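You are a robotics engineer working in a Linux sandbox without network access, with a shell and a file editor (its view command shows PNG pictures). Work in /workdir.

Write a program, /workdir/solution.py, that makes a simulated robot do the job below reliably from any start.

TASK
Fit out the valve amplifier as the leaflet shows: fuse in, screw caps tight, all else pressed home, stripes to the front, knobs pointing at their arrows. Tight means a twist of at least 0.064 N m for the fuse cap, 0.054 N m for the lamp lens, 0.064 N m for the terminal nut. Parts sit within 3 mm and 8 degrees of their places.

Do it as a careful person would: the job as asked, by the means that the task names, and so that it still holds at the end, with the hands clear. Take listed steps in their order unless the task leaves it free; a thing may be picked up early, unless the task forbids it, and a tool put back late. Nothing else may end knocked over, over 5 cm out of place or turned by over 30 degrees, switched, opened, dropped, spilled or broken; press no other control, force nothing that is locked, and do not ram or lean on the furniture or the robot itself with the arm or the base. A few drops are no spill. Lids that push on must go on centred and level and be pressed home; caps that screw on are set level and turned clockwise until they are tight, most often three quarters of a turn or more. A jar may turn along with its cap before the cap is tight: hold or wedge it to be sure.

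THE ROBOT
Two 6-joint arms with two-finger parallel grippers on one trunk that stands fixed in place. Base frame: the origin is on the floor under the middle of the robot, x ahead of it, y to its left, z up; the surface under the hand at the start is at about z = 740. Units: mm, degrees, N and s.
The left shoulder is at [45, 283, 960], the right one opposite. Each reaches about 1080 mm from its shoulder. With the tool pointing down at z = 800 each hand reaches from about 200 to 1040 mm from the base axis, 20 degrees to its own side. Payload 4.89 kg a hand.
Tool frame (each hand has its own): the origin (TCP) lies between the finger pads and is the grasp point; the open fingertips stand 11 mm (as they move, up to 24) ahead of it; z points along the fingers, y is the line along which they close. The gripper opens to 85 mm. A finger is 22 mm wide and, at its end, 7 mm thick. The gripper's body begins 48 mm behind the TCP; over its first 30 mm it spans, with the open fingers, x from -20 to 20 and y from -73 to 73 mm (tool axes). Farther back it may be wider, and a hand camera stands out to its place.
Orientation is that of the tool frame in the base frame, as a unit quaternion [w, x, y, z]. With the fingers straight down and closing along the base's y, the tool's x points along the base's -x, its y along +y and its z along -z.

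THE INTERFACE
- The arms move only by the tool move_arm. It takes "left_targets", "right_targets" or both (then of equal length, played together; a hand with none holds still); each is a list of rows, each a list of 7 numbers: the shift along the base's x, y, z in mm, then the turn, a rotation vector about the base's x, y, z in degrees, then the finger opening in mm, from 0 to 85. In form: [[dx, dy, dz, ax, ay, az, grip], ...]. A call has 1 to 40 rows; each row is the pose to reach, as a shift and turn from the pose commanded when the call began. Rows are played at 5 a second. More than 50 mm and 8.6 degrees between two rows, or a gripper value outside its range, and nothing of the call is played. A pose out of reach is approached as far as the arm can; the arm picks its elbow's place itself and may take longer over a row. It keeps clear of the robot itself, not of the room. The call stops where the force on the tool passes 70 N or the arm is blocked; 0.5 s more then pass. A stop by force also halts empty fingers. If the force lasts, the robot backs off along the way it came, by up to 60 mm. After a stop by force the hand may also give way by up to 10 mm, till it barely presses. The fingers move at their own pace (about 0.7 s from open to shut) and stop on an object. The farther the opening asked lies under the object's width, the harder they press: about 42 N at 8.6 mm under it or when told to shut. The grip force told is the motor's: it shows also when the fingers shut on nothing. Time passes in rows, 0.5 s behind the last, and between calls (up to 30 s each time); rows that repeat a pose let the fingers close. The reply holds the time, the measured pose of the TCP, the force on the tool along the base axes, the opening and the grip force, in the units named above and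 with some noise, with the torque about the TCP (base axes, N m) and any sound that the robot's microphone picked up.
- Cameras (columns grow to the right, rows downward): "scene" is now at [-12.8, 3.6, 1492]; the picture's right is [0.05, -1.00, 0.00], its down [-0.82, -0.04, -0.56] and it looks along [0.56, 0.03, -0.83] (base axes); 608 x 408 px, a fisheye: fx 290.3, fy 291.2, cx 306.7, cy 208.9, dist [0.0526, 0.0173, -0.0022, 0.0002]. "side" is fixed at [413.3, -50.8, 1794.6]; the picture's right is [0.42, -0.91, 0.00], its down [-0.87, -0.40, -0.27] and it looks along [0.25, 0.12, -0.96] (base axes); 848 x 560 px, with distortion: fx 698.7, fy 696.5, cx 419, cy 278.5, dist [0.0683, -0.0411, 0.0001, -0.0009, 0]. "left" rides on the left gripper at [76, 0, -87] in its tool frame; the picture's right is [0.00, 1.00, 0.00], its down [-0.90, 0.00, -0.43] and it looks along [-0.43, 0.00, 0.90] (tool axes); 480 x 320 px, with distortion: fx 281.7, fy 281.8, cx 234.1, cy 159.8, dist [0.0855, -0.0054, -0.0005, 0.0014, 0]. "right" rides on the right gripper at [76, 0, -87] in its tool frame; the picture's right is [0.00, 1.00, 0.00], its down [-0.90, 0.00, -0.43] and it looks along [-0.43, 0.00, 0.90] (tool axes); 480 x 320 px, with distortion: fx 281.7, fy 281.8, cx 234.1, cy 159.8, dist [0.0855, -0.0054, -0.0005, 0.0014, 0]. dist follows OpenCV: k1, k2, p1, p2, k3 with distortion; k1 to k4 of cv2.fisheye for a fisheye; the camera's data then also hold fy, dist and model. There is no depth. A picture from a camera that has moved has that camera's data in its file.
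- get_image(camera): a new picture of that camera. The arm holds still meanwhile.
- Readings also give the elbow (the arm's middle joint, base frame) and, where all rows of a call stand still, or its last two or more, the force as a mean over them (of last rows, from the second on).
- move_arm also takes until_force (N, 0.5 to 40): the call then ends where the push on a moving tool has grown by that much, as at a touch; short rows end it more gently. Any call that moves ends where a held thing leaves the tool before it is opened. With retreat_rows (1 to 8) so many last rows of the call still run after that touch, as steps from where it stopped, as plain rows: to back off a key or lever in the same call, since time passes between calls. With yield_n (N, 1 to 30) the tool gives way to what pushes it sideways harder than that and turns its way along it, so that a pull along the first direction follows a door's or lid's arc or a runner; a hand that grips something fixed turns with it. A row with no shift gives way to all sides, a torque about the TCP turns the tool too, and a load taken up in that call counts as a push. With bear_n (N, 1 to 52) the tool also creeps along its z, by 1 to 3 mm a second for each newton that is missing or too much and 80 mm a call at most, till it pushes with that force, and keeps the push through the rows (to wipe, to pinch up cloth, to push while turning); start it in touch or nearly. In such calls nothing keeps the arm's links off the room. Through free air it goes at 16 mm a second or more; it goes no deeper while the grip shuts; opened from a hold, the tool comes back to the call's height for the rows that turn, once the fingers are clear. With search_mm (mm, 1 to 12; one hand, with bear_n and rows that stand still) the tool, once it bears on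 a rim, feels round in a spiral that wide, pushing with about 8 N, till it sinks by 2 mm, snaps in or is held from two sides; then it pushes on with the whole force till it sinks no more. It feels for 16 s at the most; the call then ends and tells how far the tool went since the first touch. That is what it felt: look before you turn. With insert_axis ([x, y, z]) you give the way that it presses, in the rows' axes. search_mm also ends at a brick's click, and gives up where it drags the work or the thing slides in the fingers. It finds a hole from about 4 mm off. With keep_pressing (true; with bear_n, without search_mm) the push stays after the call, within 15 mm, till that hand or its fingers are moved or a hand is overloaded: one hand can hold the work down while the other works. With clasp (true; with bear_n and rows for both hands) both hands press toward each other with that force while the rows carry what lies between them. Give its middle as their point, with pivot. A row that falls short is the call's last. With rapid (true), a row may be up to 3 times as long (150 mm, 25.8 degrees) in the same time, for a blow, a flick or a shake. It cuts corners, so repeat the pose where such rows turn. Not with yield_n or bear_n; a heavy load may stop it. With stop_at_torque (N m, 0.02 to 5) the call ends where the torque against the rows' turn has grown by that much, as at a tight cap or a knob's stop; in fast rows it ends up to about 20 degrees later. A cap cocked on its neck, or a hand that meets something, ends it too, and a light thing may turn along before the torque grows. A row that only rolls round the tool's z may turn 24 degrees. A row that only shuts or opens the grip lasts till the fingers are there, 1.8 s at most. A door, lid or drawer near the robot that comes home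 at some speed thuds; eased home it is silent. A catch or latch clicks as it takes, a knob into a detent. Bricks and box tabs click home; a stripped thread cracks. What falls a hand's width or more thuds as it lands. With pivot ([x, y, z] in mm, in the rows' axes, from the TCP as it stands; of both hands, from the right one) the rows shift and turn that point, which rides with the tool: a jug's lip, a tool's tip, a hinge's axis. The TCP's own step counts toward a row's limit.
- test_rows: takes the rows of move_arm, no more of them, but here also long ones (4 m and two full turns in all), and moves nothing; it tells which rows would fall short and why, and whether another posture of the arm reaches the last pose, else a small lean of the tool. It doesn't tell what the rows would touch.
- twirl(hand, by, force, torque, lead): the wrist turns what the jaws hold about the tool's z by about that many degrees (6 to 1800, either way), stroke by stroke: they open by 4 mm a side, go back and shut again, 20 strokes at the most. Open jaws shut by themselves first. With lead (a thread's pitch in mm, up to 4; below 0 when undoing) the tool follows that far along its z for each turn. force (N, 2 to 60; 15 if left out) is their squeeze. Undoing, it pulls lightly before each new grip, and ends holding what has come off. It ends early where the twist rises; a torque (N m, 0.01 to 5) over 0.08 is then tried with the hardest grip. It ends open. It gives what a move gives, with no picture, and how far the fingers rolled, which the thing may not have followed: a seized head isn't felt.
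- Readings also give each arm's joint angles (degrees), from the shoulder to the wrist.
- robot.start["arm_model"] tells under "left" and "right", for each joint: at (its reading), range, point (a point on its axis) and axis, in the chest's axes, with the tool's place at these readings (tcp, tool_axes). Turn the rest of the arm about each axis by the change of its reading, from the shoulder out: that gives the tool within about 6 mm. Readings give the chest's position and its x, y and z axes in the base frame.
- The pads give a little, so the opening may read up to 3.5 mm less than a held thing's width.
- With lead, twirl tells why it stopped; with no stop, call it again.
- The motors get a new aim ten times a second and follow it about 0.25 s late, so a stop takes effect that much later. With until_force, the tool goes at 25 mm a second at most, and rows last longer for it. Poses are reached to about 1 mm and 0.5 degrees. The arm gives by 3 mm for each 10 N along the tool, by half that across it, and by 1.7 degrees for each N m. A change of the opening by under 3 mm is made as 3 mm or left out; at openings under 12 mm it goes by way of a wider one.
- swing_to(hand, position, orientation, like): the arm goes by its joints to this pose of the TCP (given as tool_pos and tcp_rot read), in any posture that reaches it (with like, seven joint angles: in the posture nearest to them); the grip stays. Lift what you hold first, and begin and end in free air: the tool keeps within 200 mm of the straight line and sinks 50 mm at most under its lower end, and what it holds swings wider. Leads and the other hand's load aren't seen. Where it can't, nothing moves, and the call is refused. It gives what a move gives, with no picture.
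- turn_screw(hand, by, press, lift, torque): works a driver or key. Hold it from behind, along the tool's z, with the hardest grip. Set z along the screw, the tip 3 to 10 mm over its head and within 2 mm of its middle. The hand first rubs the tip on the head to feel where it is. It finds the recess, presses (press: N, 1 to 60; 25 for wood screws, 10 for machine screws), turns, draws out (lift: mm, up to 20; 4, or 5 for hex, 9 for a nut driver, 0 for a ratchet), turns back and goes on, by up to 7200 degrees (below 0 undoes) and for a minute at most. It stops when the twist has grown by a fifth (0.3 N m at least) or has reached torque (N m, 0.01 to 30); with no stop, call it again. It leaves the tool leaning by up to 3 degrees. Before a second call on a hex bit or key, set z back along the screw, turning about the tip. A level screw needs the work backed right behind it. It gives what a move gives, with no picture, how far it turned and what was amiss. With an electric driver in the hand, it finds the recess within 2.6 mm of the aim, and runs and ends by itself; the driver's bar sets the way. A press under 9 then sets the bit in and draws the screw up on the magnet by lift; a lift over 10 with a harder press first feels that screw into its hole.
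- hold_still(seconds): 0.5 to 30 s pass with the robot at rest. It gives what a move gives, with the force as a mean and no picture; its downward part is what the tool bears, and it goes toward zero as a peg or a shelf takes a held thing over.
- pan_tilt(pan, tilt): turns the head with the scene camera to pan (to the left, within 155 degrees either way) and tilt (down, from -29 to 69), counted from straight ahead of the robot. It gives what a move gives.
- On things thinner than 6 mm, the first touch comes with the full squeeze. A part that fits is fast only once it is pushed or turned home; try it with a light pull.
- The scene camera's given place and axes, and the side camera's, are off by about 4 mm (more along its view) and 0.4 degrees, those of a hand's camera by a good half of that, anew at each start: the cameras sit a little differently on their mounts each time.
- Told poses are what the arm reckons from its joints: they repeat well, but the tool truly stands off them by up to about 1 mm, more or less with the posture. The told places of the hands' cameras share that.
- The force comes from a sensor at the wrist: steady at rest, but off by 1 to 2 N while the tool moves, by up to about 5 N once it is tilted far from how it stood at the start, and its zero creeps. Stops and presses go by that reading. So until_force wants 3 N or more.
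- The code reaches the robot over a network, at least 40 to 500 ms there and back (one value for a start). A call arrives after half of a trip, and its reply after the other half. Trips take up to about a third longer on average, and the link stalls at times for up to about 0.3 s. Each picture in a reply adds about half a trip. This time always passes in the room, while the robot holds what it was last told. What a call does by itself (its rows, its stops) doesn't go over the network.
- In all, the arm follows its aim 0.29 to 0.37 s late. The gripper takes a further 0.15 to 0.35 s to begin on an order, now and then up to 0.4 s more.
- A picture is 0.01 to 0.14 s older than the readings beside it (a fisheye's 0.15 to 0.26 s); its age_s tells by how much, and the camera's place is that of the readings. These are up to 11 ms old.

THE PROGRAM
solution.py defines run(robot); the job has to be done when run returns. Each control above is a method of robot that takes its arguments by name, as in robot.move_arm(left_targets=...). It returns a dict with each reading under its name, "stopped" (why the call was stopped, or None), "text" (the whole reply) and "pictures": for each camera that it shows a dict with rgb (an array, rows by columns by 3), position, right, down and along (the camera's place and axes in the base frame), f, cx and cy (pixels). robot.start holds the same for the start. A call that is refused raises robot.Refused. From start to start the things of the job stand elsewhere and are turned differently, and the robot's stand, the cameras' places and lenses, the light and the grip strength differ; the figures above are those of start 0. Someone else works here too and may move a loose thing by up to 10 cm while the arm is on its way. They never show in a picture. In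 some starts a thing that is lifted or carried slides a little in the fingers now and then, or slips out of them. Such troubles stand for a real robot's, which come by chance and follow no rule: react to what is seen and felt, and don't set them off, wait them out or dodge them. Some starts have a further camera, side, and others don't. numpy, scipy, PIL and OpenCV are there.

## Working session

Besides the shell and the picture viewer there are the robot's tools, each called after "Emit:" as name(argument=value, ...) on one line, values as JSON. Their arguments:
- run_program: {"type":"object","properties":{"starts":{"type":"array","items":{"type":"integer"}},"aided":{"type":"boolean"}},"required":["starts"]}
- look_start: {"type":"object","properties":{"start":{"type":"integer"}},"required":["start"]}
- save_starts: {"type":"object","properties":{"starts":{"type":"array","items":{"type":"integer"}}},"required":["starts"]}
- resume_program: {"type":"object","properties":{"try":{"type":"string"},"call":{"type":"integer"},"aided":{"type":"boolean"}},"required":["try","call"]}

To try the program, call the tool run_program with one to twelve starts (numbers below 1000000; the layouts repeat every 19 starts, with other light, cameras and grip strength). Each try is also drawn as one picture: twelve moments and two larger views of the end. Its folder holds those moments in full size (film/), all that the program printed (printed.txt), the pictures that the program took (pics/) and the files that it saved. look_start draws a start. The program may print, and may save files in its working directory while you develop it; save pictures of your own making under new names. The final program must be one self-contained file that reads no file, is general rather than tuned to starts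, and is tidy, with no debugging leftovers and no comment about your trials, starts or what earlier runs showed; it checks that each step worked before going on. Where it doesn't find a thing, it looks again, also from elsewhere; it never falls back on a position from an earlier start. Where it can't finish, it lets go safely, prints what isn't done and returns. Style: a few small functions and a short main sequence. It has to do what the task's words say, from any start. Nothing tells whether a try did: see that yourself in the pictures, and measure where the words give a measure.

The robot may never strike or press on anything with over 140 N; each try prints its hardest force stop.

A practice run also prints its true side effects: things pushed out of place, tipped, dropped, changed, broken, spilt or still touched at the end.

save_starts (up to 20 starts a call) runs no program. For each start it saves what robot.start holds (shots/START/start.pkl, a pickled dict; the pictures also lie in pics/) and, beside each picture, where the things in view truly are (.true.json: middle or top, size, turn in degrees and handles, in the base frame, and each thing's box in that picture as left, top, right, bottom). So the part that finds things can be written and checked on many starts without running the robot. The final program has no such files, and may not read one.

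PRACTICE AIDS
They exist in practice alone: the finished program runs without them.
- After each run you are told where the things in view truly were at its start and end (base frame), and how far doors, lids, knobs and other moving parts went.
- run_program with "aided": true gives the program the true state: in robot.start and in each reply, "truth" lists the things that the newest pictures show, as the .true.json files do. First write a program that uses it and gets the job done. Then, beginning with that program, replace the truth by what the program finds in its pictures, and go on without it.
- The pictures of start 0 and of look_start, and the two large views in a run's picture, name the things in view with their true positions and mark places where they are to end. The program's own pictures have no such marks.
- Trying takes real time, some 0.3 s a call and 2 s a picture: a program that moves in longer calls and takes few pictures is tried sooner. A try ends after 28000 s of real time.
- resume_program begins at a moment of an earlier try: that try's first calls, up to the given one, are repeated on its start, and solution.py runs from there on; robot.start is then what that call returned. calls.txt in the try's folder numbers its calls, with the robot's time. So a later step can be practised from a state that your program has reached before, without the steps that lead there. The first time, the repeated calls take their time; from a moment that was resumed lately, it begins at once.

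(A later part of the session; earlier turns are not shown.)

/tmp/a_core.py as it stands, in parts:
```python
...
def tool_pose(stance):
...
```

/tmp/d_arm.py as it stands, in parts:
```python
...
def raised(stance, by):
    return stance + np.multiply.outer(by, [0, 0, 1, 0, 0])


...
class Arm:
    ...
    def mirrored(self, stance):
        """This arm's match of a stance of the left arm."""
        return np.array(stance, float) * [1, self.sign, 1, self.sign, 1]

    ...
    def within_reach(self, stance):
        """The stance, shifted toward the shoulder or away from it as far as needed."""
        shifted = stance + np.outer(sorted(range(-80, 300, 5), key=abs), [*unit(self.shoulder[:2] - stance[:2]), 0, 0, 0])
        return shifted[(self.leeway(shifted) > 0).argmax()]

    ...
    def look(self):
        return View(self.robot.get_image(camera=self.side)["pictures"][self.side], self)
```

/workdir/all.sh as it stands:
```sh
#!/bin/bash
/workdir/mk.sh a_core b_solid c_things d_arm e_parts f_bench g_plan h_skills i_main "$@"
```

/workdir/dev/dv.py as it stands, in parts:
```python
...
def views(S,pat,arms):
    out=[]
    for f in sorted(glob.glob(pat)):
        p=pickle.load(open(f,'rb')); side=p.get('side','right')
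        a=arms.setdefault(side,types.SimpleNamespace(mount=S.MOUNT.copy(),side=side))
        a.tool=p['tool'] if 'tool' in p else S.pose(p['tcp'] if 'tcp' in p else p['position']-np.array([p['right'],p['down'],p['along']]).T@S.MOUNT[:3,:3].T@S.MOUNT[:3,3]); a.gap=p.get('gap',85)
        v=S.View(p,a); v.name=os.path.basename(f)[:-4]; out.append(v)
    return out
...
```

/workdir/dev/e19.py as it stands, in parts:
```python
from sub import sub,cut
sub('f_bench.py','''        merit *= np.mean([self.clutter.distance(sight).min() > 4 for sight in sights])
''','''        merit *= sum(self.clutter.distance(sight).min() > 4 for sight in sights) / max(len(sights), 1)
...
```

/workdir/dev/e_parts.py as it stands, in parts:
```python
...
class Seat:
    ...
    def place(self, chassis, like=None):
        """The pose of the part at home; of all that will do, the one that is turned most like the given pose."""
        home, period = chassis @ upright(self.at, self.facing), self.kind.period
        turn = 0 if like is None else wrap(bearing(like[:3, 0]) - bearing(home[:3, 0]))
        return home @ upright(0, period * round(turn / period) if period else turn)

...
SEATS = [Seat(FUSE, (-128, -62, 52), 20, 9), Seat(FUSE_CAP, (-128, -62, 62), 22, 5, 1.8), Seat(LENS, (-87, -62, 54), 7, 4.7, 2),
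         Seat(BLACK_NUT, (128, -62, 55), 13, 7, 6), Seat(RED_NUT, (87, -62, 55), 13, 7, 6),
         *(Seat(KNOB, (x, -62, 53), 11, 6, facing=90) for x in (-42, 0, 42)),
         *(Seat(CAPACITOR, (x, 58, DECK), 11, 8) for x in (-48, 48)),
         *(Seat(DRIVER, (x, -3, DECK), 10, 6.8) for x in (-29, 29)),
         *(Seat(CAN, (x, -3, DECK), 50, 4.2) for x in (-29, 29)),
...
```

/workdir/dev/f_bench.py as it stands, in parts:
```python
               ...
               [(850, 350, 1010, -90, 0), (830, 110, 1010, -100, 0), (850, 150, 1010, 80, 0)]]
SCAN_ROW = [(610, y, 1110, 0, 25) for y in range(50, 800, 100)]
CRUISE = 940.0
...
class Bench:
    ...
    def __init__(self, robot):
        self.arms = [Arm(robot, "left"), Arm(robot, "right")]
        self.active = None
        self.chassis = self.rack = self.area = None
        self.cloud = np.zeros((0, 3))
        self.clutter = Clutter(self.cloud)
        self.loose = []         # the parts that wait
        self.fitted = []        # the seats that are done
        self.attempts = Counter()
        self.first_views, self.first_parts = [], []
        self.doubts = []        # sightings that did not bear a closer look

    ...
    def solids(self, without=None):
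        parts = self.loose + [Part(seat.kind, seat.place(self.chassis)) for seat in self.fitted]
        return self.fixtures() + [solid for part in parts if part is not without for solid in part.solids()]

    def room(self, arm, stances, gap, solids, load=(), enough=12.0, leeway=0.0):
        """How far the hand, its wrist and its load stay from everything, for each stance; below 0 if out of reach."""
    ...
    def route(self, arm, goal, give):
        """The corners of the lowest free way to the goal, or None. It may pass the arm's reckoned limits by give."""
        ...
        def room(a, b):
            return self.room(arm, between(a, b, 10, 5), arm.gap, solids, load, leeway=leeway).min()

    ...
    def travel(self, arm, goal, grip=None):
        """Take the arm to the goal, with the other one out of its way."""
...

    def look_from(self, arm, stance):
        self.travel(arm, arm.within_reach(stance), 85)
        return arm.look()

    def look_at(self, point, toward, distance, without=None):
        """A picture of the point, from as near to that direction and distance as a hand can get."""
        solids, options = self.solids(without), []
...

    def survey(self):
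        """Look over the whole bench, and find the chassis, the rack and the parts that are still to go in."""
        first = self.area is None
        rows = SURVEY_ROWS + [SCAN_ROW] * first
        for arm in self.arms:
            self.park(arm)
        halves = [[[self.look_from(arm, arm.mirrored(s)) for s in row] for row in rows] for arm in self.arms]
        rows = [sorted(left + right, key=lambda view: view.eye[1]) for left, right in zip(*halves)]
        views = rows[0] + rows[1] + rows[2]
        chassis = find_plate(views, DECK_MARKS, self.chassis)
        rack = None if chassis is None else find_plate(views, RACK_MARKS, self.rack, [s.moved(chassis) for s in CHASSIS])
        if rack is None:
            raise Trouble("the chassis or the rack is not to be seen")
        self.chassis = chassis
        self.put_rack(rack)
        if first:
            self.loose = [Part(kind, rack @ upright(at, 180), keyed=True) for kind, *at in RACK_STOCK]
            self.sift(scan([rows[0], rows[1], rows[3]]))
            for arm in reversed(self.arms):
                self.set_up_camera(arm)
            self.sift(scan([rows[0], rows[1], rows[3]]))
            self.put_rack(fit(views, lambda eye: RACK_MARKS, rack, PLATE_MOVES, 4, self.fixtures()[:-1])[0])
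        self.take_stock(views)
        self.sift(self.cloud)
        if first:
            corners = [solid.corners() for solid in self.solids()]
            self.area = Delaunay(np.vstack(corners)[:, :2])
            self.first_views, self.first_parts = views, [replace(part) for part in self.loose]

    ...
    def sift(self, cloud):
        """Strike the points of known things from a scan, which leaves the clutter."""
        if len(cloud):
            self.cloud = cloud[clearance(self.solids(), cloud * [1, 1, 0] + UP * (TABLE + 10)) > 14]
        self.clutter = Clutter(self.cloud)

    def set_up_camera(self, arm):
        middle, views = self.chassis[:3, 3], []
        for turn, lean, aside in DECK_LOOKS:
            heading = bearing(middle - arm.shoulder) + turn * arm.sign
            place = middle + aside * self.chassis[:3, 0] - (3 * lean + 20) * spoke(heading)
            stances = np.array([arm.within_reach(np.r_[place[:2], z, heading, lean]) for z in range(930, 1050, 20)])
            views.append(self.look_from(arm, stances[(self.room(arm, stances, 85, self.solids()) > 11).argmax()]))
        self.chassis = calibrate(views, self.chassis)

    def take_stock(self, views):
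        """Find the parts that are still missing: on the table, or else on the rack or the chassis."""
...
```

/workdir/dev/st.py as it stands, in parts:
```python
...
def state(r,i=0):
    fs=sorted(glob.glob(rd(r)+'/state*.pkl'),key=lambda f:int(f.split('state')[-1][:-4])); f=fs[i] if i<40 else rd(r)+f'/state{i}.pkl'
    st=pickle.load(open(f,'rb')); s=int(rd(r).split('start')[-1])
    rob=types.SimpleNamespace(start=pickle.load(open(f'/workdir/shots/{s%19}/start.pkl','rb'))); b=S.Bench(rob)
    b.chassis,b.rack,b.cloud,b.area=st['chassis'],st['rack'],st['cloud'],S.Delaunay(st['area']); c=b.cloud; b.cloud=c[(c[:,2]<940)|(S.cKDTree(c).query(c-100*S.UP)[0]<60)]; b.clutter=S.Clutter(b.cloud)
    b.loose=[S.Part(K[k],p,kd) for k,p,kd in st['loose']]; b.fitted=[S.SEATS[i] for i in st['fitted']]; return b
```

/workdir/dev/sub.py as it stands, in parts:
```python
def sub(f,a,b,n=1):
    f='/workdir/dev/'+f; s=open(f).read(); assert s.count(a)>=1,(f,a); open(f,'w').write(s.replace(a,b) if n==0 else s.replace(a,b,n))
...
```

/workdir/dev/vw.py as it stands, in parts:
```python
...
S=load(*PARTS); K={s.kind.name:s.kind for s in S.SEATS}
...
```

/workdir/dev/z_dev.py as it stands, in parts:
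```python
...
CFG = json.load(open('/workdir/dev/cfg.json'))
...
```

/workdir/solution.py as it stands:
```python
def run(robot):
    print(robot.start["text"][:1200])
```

Emit:
resume_program(try="040_start206", call=507, aided=true)

```text
start 206: the program ran to its end; ended at 1456 s after 0 calls; force stops 0; side effects: va filter0 is still touched; picture: runs/041_start206/film.png
truly, at the start (base frame, mm): amplifier chassis middle [777.0, 58.0, 793.0], turned 96.0 degrees; cartridge fuse middle [595.0, 334.0, 760.0], turned 90.0 degrees; output valve middle [805.0, 266.0, 807.0], turned 90.0 degrees; output valve middle [805.0, 334.0, 807.0], turned 90.0 degrees; rectifier valve middle [735.0, 266.0, 796.0], turned 90.0 degrees; driver valve middle [595.0, 266.0, 780.0], turned 90.0 degrees; driver valve middle [665.0, 266.0, 780.0], turned 90.0 degrees; filter capacitor middle [573.0, 4.0, 754.0], turned 27.0 degrees; filter capacitor middle [933.0, 330.0, 754.0], turned -141.0 degrees; screening can middle [591.0, -238.0, 755.0], turned -54.0 degrees; screening can middle [920.0, -228.0, 755.0], turned -4.0 degrees; pointer knob middle [728.0, -186.0, 748.0], turned -73.0 degrees; pointer knob middle [842.0, -238.0, 748.0], turned -80.0 degrees; pointer knob middle [560.0, -144.0, 748.0], turned -57.0 degrees; fuse cap middle [738.0, -130.0, 753.0], turned -121.0 degrees; lamp lens middle [632.0, 83.0, 749.0], turned 122.0 degrees
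truly, at the end (base frame, mm): amplifier chassis middle [777.0, 58.0, 793.0], turned 96.0 degrees; cartridge fuse middle [851.0, -63.0, 808.0], turned 21.0 degrees; output valve middle [805.0, 266.0, 807.0], turned 90.0 degrees; output valve middle [805.0, 334.0, 807.0], turned 90.0 degrees; rectifier valve middle [735.0, 266.0, 796.0], turned 90.0 degrees; driver valve middle [595.0, 266.0, 780.0], turned 90.0 degrees; driver valve middle [665.0, 266.0, 780.0], turned 90.0 degrees; filter capacitor middle [574.0, 4.0, 858.0], turned 27.0 degrees; filter capacitor middle [933.0, 330.0, 754.0], turned -141.0 degrees; screening can middle [591.0, -238.0, 755.0], turned -54.0 degrees; screening can middle [920.0, -228.0, 755.0], turned -4.0 degrees; pointer knob middle [839.0, 64.0, 801.0], turned 96.0 degrees; pointer knob middle [835.0, 106.0, 801.0], turned 96.0 degrees; pointer knob middle [843.0, 22.0, 801.0], turned 96.0 degrees; fuse cap middle [851.0, -63.0, 815.0], turned -22.0 degrees; lamp lens middle [847.0, -23.0, 803.0], turned -3.0 degrees
t: 1455.6
left_tool_pos: [566.3, 20.3, 870.5]
left_tcp_rot: [0.327, 0.485, 0.786, -0.201]
left_contact_force: [-0.3, 1.4, -2.8]
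left_moment: [-0.34, -0.13, -0.01]
left_finger_gap: 26.9
left_grip_force: 32.5
left_joint angles: [14.2, 29.0, 0.0, 122.5, 184.8, 57.6, -39.3]
left_elbow: [258.0, 362.8, 1331.9]
right_tool_pos: [280.6, -640.5, 1080.0]
right_tcp_rot: [0.0, 0.174, 0.985, 0.001]
right_contact_force: [-2.1, 1.3, -0.2]
right_moment: [-0.19, -0.28, -0.02]
right_finger_gap: 31.6
right_grip_force: 0.0
right_joint angles: [-70.4, -29.6, 0.0, 120.7, 91.0, 90.0, -50.4]
right_elbow: [-4.0, -220.2, 1329.0]
left joints allow a turn about the tool's z of: [130.0, -210.0]
chest position: [0.1, 0.1, 960.0]
chest axes: [[1.0, 0.0, 0.0], [0.0, 1.0, 0.0], [0.0, 0.0, 1.0]]
head pan, tilt: [6.1, 46.2]
```

Emit:
resume_program(try="040_start206", call=508, aided=true)

```text
start 206: the program ran to its end; ended at 1458 s after 0 calls; force stops 0; side effects: va filter0 on the floor; picture: runs/042_start206/film.png
truly, at the start (base frame, mm): amplifier chassis middle [777.0, 58.0, 793.0], turned 96.0 degrees; cartridge fuse middle [595.0, 334.0, 760.0], turned 90.0 degrees; output valve middle [805.0, 266.0, 807.0], turned 90.0 degrees; output valve middle [805.0, 334.0, 807.0], turned 90.0 degrees; rectifier valve middle [735.0, 266.0, 796.0], turned 90.0 degrees; driver valve middle [595.0, 266.0, 780.0], turned 90.0 degrees; driver valve middle [665.0, 266.0, 780.0], turned 90.0 degrees; filter capacitor middle [573.0, 4.0, 754.0], turned 27.0 degrees; filter capacitor middle [933.0, 330.0, 754.0], turned -141.0 degrees; screening can middle [591.0, -238.0, 755.0], turned -54.0 degrees; screening can middle [920.0, -228.0, 755.0], turned -4.0 degrees; pointer knob middle [728.0, -186.0, 748.0], turned -73.0 degrees; pointer knob middle [842.0, -238.0, 748.0], turned -80.0 degrees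; pointer knob middle [560.0, -144.0, 748.0], turned -57.0 degrees; fuse cap middle [738.0, -130.0, 753.0], turned -121.0 degrees; lamp lens middle [632.0, 83.0, 749.0], turned 122.0 degrees
truly, at the end (base frame, mm): amplifier chassis middle [777.0, 58.0, 793.0], turned 96.0 degrees; output valve middle [805.0, 266.0, 807.0], turned 90.0 degrees; output valve middle [805.0, 334.0, 807.0], turned 90.0 degrees; rectifier valve middle [735.0, 266.0, 796.0], turned 90.0 degrees; driver valve middle [595.0, 266.0, 780.0], turned 90.0 degrees; driver valve middle [665.0, 266.0, 780.0], turned 90.0 degrees; filter capacitor middle [456.0, 223.0, 740.0], turned 91.0 degrees; filter capacitor middle [933.0, 330.0, 754.0], turned -141.0 degrees; screening can middle [591.0, -238.0, 755.0], turned -54.0 degrees; screening can middle [920.0, -228.0, 755.0], turned -4.0 degrees; pointer knob middle [839.0, 64.0, 801.0], turned 96.0 degrees; pointer knob middle [835.0, 106.0, 801.0], turned 96.0 degrees; pointer knob middle [843.0, 22.0, 801.0], turned 96.0 degrees; fuse cap middle [851.0, -63.0, 815.0], turned -22.0 degrees; lamp lens middle [847.0, -23.0, 803.0], turned -3.0 degrees; terminal nut middle [830.0, 151.0, 803.0], turned -40.0 degrees
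t: 1457.8
left_tool_pos: [597.4, 124.8, 870.5]
left_tcp_rot: [0.14, 0.13, 0.981, -0.019]
left_contact_force: [0.0, 1.8, -0.5]
left_moment: [-0.25, -0.01, -0.05]
left_finger_gap: 0.0
left_grip_force: 16.7
left_joint angles: [16.2, 22.0, 0.0, 113.3, 151.5, 90.2, 1.1]
left_elbow: [211.0, 368.8, 1353.9]
right_tool_pos: [280.6, -640.5, 1080.0]
right_tcp_rot: [0.0, 0.174, 0.985, 0.001]
right_contact_force: [-1.6, 1.0, -0.8]
right_moment: [-0.16, -0.22, -0.02]
right_finger_gap: 31.6
right_grip_force: 0.0
right_joint angles: [-70.5, -29.6, 0.0, 120.7, 91.0, 90.0, -50.4]
right_elbow: [-4.0, -220.2, 1329.0]
left joints allow a turn about the tool's z of: [170.0, -170.0]
chest position: [0.2, 0.1, 960.0]
chest axes: [[1.0, 0.0, -0.0001], [0.0, 1.0, 0.0], [0.0001, 0.0, 1.0]]
head pan, tilt: [6.1, 46.2]
heard: thud
stopped in row 8 (left hand): the held thing left the tool; the commanded pose is now the measured one
```

```bash
cd /workdir; cp dev/final_v1.py solution.py; cd dev; python t73.py | head -20
```

```text
031_start128 capacitor left [478.8 259.8 768.2 114.  -35. ] [600.7 327.9 810.9  24.   55. ] [0.7 0.4]  STOP stopped in row 1 (left ha
031_start135 capacitor left [561.   16.9 768.6 187.4  25. ] [608.5 198.4 794.  112.4 -65. ] [ 0.5 -0.3]  STOP stopped in row 3 (left ha
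037_start149 capacitor left [587.7 -63.7 767.  -81.4 -45. ] [651.7 331.4 801.3   8.6  45. ] [ 0.2 -0. ]  STOP stopped in row 3 (left ha
037_start151 capacitor left [542.8 215.9 767.    6.4  45. ] [709.5 296.5 800.6 111.4 -45. ] [ 1.4 -0.6]  STOP stopped in row 10 (left h
039_start176 capacitor left [470.1 341.3 768.2 117.2 -35. ] [640.5 392.6 797.  -32.8  55. ] [0.8 0.3]  STOP stopped in row 2 (left ha
capacitor -55.0 35.0 31 0
capacitor -45.0 45.0 38 1
capacitor -35.0 55.0 21 2
capacitor -25.0 65.0 11 0
capacitor -15.0 -15.0 4 0
capacitor 0.0 -0.0 31 0
capacitor 5.0 5.0 5 0
capacitor 15.0 15.0 8 0
capacitor 20.0 20.0 3 0
capacitor 25.0 -65.0 23 1
capacitor 35.0 -55.0 8 0
capacitor 45.0 -45.0 53 1
fuse cap -55.0 35.0 3 0
fuse cap -45.0 45.0 13 0
fuse cap -30.0 -30.0 3 0
```

```bash
cd /workdir/dev; mkdir -p bak40; cp a_core.py b_solid.py c_things.py d_arm.py e_parts.py f_bench.py g_plan.py h_skills.py i_main.py bak40/ 2>&1; ls; cat ../mk.sh; cat > e22.py <<'E'
from sub import sub,cut
sub('f_bench.py','''SCAN_ROW = ''','''SURVEY_SHIFTS = np.array([(0, 0, 0, 0, 0), (-45, 60, 0, 20, 0), (-15, -35, 0, -20, 0)])
SCAN_ROW = ''')
sub('f_bench.py','''    def look_from(self, arm, stance):
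        self.travel(arm, arm.within_reach(stance), 85)
        return arm.look()
''','''    def look_from(self, arm, stance):
        """A picture from that stance, or from as little above it as gives the hand room."""
        stances = np.array([arm.within_reach(raised(stance, by)) for by in range(0, 120, 20)])
        self.travel(arm, stances[(self.room(arm, stances, 85, self.solids()) > 11).argmax()], 85)
        return arm.look()
''')
sub('f_bench.py','''            stances = np.array([arm.within_reach(np.r_[place[:2], z, heading, lean]) for z in range(930, 1050, 20)])
            views.append(self.look_from(arm, stances[(self.room(arm, stances, 85, self.solids()) > 11).argmax()]))
''','''            views.append(self.look_from(arm, np.r_[place[:2], 930, heading, lean]))
''')
sub('f_bench.py','''    def survey(self):
        """Look over the whole bench, and find the chassis, the rack and the parts that are still to go in."""
        first = self.area is None
''','''    def survey(self):
        """Look over the whole bench, and find the chassis, the rack and the parts that are still to go in.

        After a survey that missed something, the next one looks from other places.
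        """
        first, shift = self.area is None, SURVEY_SHIFTS[self.misses % len(SURVEY_SHIFTS)]
        self.misses += 1
''')
sub('f_bench.py','arm.mirrored(s)) for s in row]','arm.mirrored(s + shift)) for s in row]')
sub('f_bench.py','''        self.take_stock(views)
        self.sift(self.cloud)
''','''        self.take_stock(views)
        self.sift(self.cloud)
        if len(self.loose) + len(self.fitted) >= len(SEATS):
            self.misses = 0
''')
sub('f_bench.py','''        self.attempts = Counter()
''','''        self.attempts = Counter()
        self.misses = 0         # how many surveys running have not found everything
''')
E
python e22.py; cd ..; ./all.sh; diff dev/final_v1.py solution.py; ls runs/039_start175 | head -30
```

```text
a_core.py
b_solid.py
ba0.py
bak37
bak40
c_things.py
cal.pkl
cal2.pkl
cfg.json
cl.py
cloud19.npy
cloud21.npy
cloud25.npy
cloud35.npy
ctx.sh
d_arm.py
ds
dsall.pkl
dv.py
e1.py
e10.py
e11.py
e12.py
e13.py
e14.py
e15.py
e16.py
e17.py
e18.py
e19.py
e2.py
e20.py
e21.py
e3.py
e4.py
e5.py
e6.py
e7.py
e8.py
e9.py
e_parts.py
exp_survey.py
f_bench.py
final_v1.py
g0.py
g_plan.py
h_skills.py
i_main.py
lib0.py
mont.py
old_b.py
old_c.py
ph.py
pk2png.py
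short.sh
st.py
sub.py
t1.py
t10.py
t11.py
t12.py
t13.py
t14.py
t15.py
t16.py
t17.py
t18.py
t19.py
t2.py
t20.py
t21.py
t22.py
t23.py
t24.py
t25.py
t26.py
t27.py
t28.py
t29.py
t3.py
t30.py
t31.py
t32.py
t33.py
t34.py
t35.py
t36.py
t37.py
t38.py
t39.py
t4.py
t40.py
t41.py
t42.py
t43.py
t44.py
t45.py
t46.py
t47.py
t48.py
t49.py
t5.py
t50.py
t51.py
t52.py
t53.py
t54.py
t55.py
t56.py
t57.py
t58.py
t59.py
t6.py
t60.py
t61.py
t62.py
t63.py
t64.py
t65.py
t66.py
t67.py
t68.py
t69.py
t7.py
t70.py
t71.py
t72.py
t73.py
t8.py
t9.py
vw.py
x_a.py
x_b.py
x_c.py
x_d.py
x_e.py
x_f.py
x_g.py
x_h.py
x_i.py
x_lib.py
x_reach.py
z_dev.py
#!/bin/bash
cd /workdir/dev; cat $(for p in "$@"; do echo $p.py; done) > ../solution.py; python -c "compile(open('/workdir/solution.py').read(),'s','exec')"
888a889
> SURVEY_SHIFTS = np.array([(0, 0, 0, 0, 0), (-45, 60, 0, 20, 0), (-15, -35, 0, -20, 0)])
929a931
>         self.misses = 0         # how many surveys running have not found everything
1001c1003,1005
<         self.travel(arm, arm.within_reach(stance), 85)
---
>         """A picture from that stance, or from as little above it as gives the hand room."""
>         stances = np.array([arm.within_reach(raised(stance, by)) for by in range(0, 120, 20)])
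>         self.travel(arm, stances[(self.room(arm, stances, 85, self.solids()) > 11).argmax()], 85)
1026,1027c1030,1035
<         """Look over the whole bench, and find the chassis, the rack and the parts that are still to go in."""
<         first = self.area is None
---
>         """Look over the whole bench, and find the chassis, the rack and the parts that are still to go in.
> 
>         After a survey that missed something, the next one looks from other places.
>         """
>         first, shift = self.area is None, SURVEY_SHIFTS[self.misses % len(SURVEY_SHIFTS)]
>         self.misses += 1
1031c1039
<         halves = [[[self.look_from(arm, arm.mirrored(s)) for s in row] for row in rows] for arm in self.arms]
---
>         halves = [[[self.look_from(arm, arm.mirrored(s + shift)) for s in row] for row in rows] for arm in self.arms]
1048a1057,1058
>         if len(self.loose) + len(self.fitted) >= len(SEATS):
>             self.misses = 0
1074,1075c1084
<             stances = np.array([arm.within_reach(np.r_[place[:2], z, heading, lean]) for z in range(930, 1050, 20)])
<             views.append(self.look_from(arm, stances[(self.room(arm, stances, 85, self.solids()) > 11).argmax()]))
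---
>             views.append(self.look_from(arm, np.r_[place[:2], 930, heading, lean]))
calls.txt
film
film.png
log.txt
pics
printed.txt
solution.py
state137.pkl
state157.pkl
state196.pkl
state236.pkl
state305.pkl
state375.pkl
state407.pkl
state439.pkl
state465.pkl
state528.pkl
state576.pkl
state617.pkl
state639.pkl
state683.pkl
state729.pkl
state751.pkl
state773.pkl
views.pkl
```

```bash
cd /workdir/dev; cat st.py; cat t69.py | head -40
```

```text
from vw import *
def state(r,i=0):
    fs=sorted(glob.glob(rd(r)+'/state*.pkl'),key=lambda f:int(f.split('state')[-1][:-4])); f=fs[i] if i<40 else rd(r)+f'/state{i}.pkl'
    st=pickle.load(open(f,'rb')); s=int(rd(r).split('start')[-1])
    rob=types.SimpleNamespace(start=pickle.load(open(f'/workdir/shots/{s%19}/start.pkl','rb'))); b=S.Bench(rob)
    b.chassis,b.rack,b.cloud,b.area=st['chassis'],st['rack'],st['cloud'],S.Delaunay(st['area']); c=b.cloud; b.cloud=c[(c[:,2]<940)|(S.cKDTree(c).query(c-100*S.UP)[0]<60)]; b.clutter=S.Clutter(b.cloud)
    b.loose=[S.Part(K[k],p,kd) for k,p,kd in st['loose']]; b.fitted=[S.SEATS[i] for i in st['fitted']]; return b
from t65 import *
A=pickle.load(open('dsall.pkl','rb'))
for s,r in list(runs().items())[int(sys.argv[1])::2]:
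    vs,b,th=first(r); d=A[s]
    if len(d['found'])<17: continue
    T=[c for c in d['C'] if c['true']]
    b.loose=[p for p in b.loose if p.place[2,3]>743 and not p.lies]
    R=[]; f=b.merit
    def merit(p,*a):
        m=f(p,*a); R.append((m,p)); return m
    b.merit=merit; t0=time.process_time(); b.take_stock(vs); t0=time.process_time()-t0
    got=[p for p in b.loose if p.score]
    NAMES={'knob':'pointer knob','capacitor':'filter capacitor'}
    E=[min([np.linalg.norm((np.array(t['centre'])-p.middle)[:2])+99*((t['tilt']>45)!=p.lies) for t in th if t['name']==NAMES.get(p.kind.name,p.kind.name)] or [0]) for p in got]
    ok=lambda p:'nut' not in p.kind.name and E[[p is g for g in got].index(True)]<(9 if p.kind.pins else 4) or any(c['kind']==p.kind.name and c['lies']==p.lies and np.linalg.norm(c['middle']-p.middle)<4 for c in T)
    wrong=[(p.kind.name,p.middle.round(),round(E[[p is g for g in got].index(True)])) for p in got if not ok(p)]
    out=[]
    for k in {p.kind for p in got}:
        t=min(m for m,p in R if any(p is g for g in got) and p.kind is k)
        F=[(m,p) for m,p in R if p.kind is k and not any(p is g for g in got) and S.clearance(b.solids(),p.middle[None])[0]>.6*k.radius]
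        w,p=max(F,key=lambda x:x[0]) if F else (0,None)
        out.append((t/max(w,.02),k.name,t,p and p.middle[:2].round()))
    o=min(out,key=lambda x:x[0]); print(s,len(got),wrong,'%.2f %s %.3f'%o[:3],o[3],'min %.3f'%min(x[2] for x in out),'cpu %.0f'%t0,flush=True)
```

```bash
cd /workdir/dev; cat > t74.py <<'E'
from st import *
for d in sorted(glob.glob('/workdir/runs/03[89]_start*')):
    r=d.split('/')[-1]; r=f"{int(r[:3])}:{r.split('start')[1]}"
    b=state(r); out=[]
    for k,shift in enumerate(S.SURVEY_SHIFTS):
        for arm in b.arms:
            arm.tool=S.tool_pose(arm.mirrored(S.PARKED))
            for row in S.SURVEY_ROWS:
                for s in row:
                    st=np.array([arm.within_reach(S.raised(arm.mirrored(s+shift),by)) for by in range(0,120,20)])
                    room=b.room(arm,st,85,b.solids()); i=(room>11).argmax()
                    rt=b.route(arm,st[i],4) or b.route(arm,st[i],50)
                    if i or room[0]<=11 or not rt or len(rt)>1: out.append(f"k{k}{arm.side[0]}{s[:2]} up{i*20} r{room[i]:.0f} n{len(rt or [])}")
                    arm.tool=S.tool_pose(st[i])
    print(r,int(r.split(':')[1])%19,out)
E
python t74.py
```

```text
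38:153 1 []
38:164 12 []
38:165 13 []
38:166 14 []
38:167 15 []
38:168 16 []
38:169 17 []
38:170 18 []
38:171 0 []
38:172 1 []
38:173 2 []
38:174 3 []
39:175 4 []
39:176 5 []
39:177 6 []
39:178 7 []
39:179 8 []
39:180 9 []
39:181 10 []
39:182 11 []
39:185 14 []
39:190 0 []
39:191 1 []
39:192 2 []
```

```bash
cd /workdir/dev; cat >> z_dev.py <<'E'
if CFG.get('shifts'):
    _all = fill_all
    def fill_all(b):
        for k in CFG.pop('shifts', ()):
            b.misses = k; b.survey()
        _all(b)
E
echo '{"troubles":7,"shifts":[1,2]}' > cfg.json; cd ..; ./all.sh z_dev; cat dev/short.sh dev/ctx.sh
```

```text
#!/bin/bash
grep -v "merit\|end_shade\|last reply" /workdir/runs/$(printf %03d $1)_start$2/log.txt | cut -c1-190 | sed -n ${3:-3},${4:-90}p | awk '{$1="";$2=""; print}' | sed 's/is_caught -> \(.\)[a-z]* \([-0-9.]*\).*/c\1/; s/sink -> \([-0-9.]*\) \(F[0-9]*\) \(\[[^]]*\]\).*/\1 \2/; s/sweep.*\] \([-0-9.]*\) *\(stop\)*.*/sw \1 \2/' | tr '\n' '|' ; echo
#!/bin/bash
# ctx.sh run start [before]
f=/workdir/runs/$(printf %03d $1)_start$2/log.txt
grep -v "merit\|end_shade" $f | cut -c1-${4:-230} | grep -B${3:-14} -A1 "TROUBLE"
```

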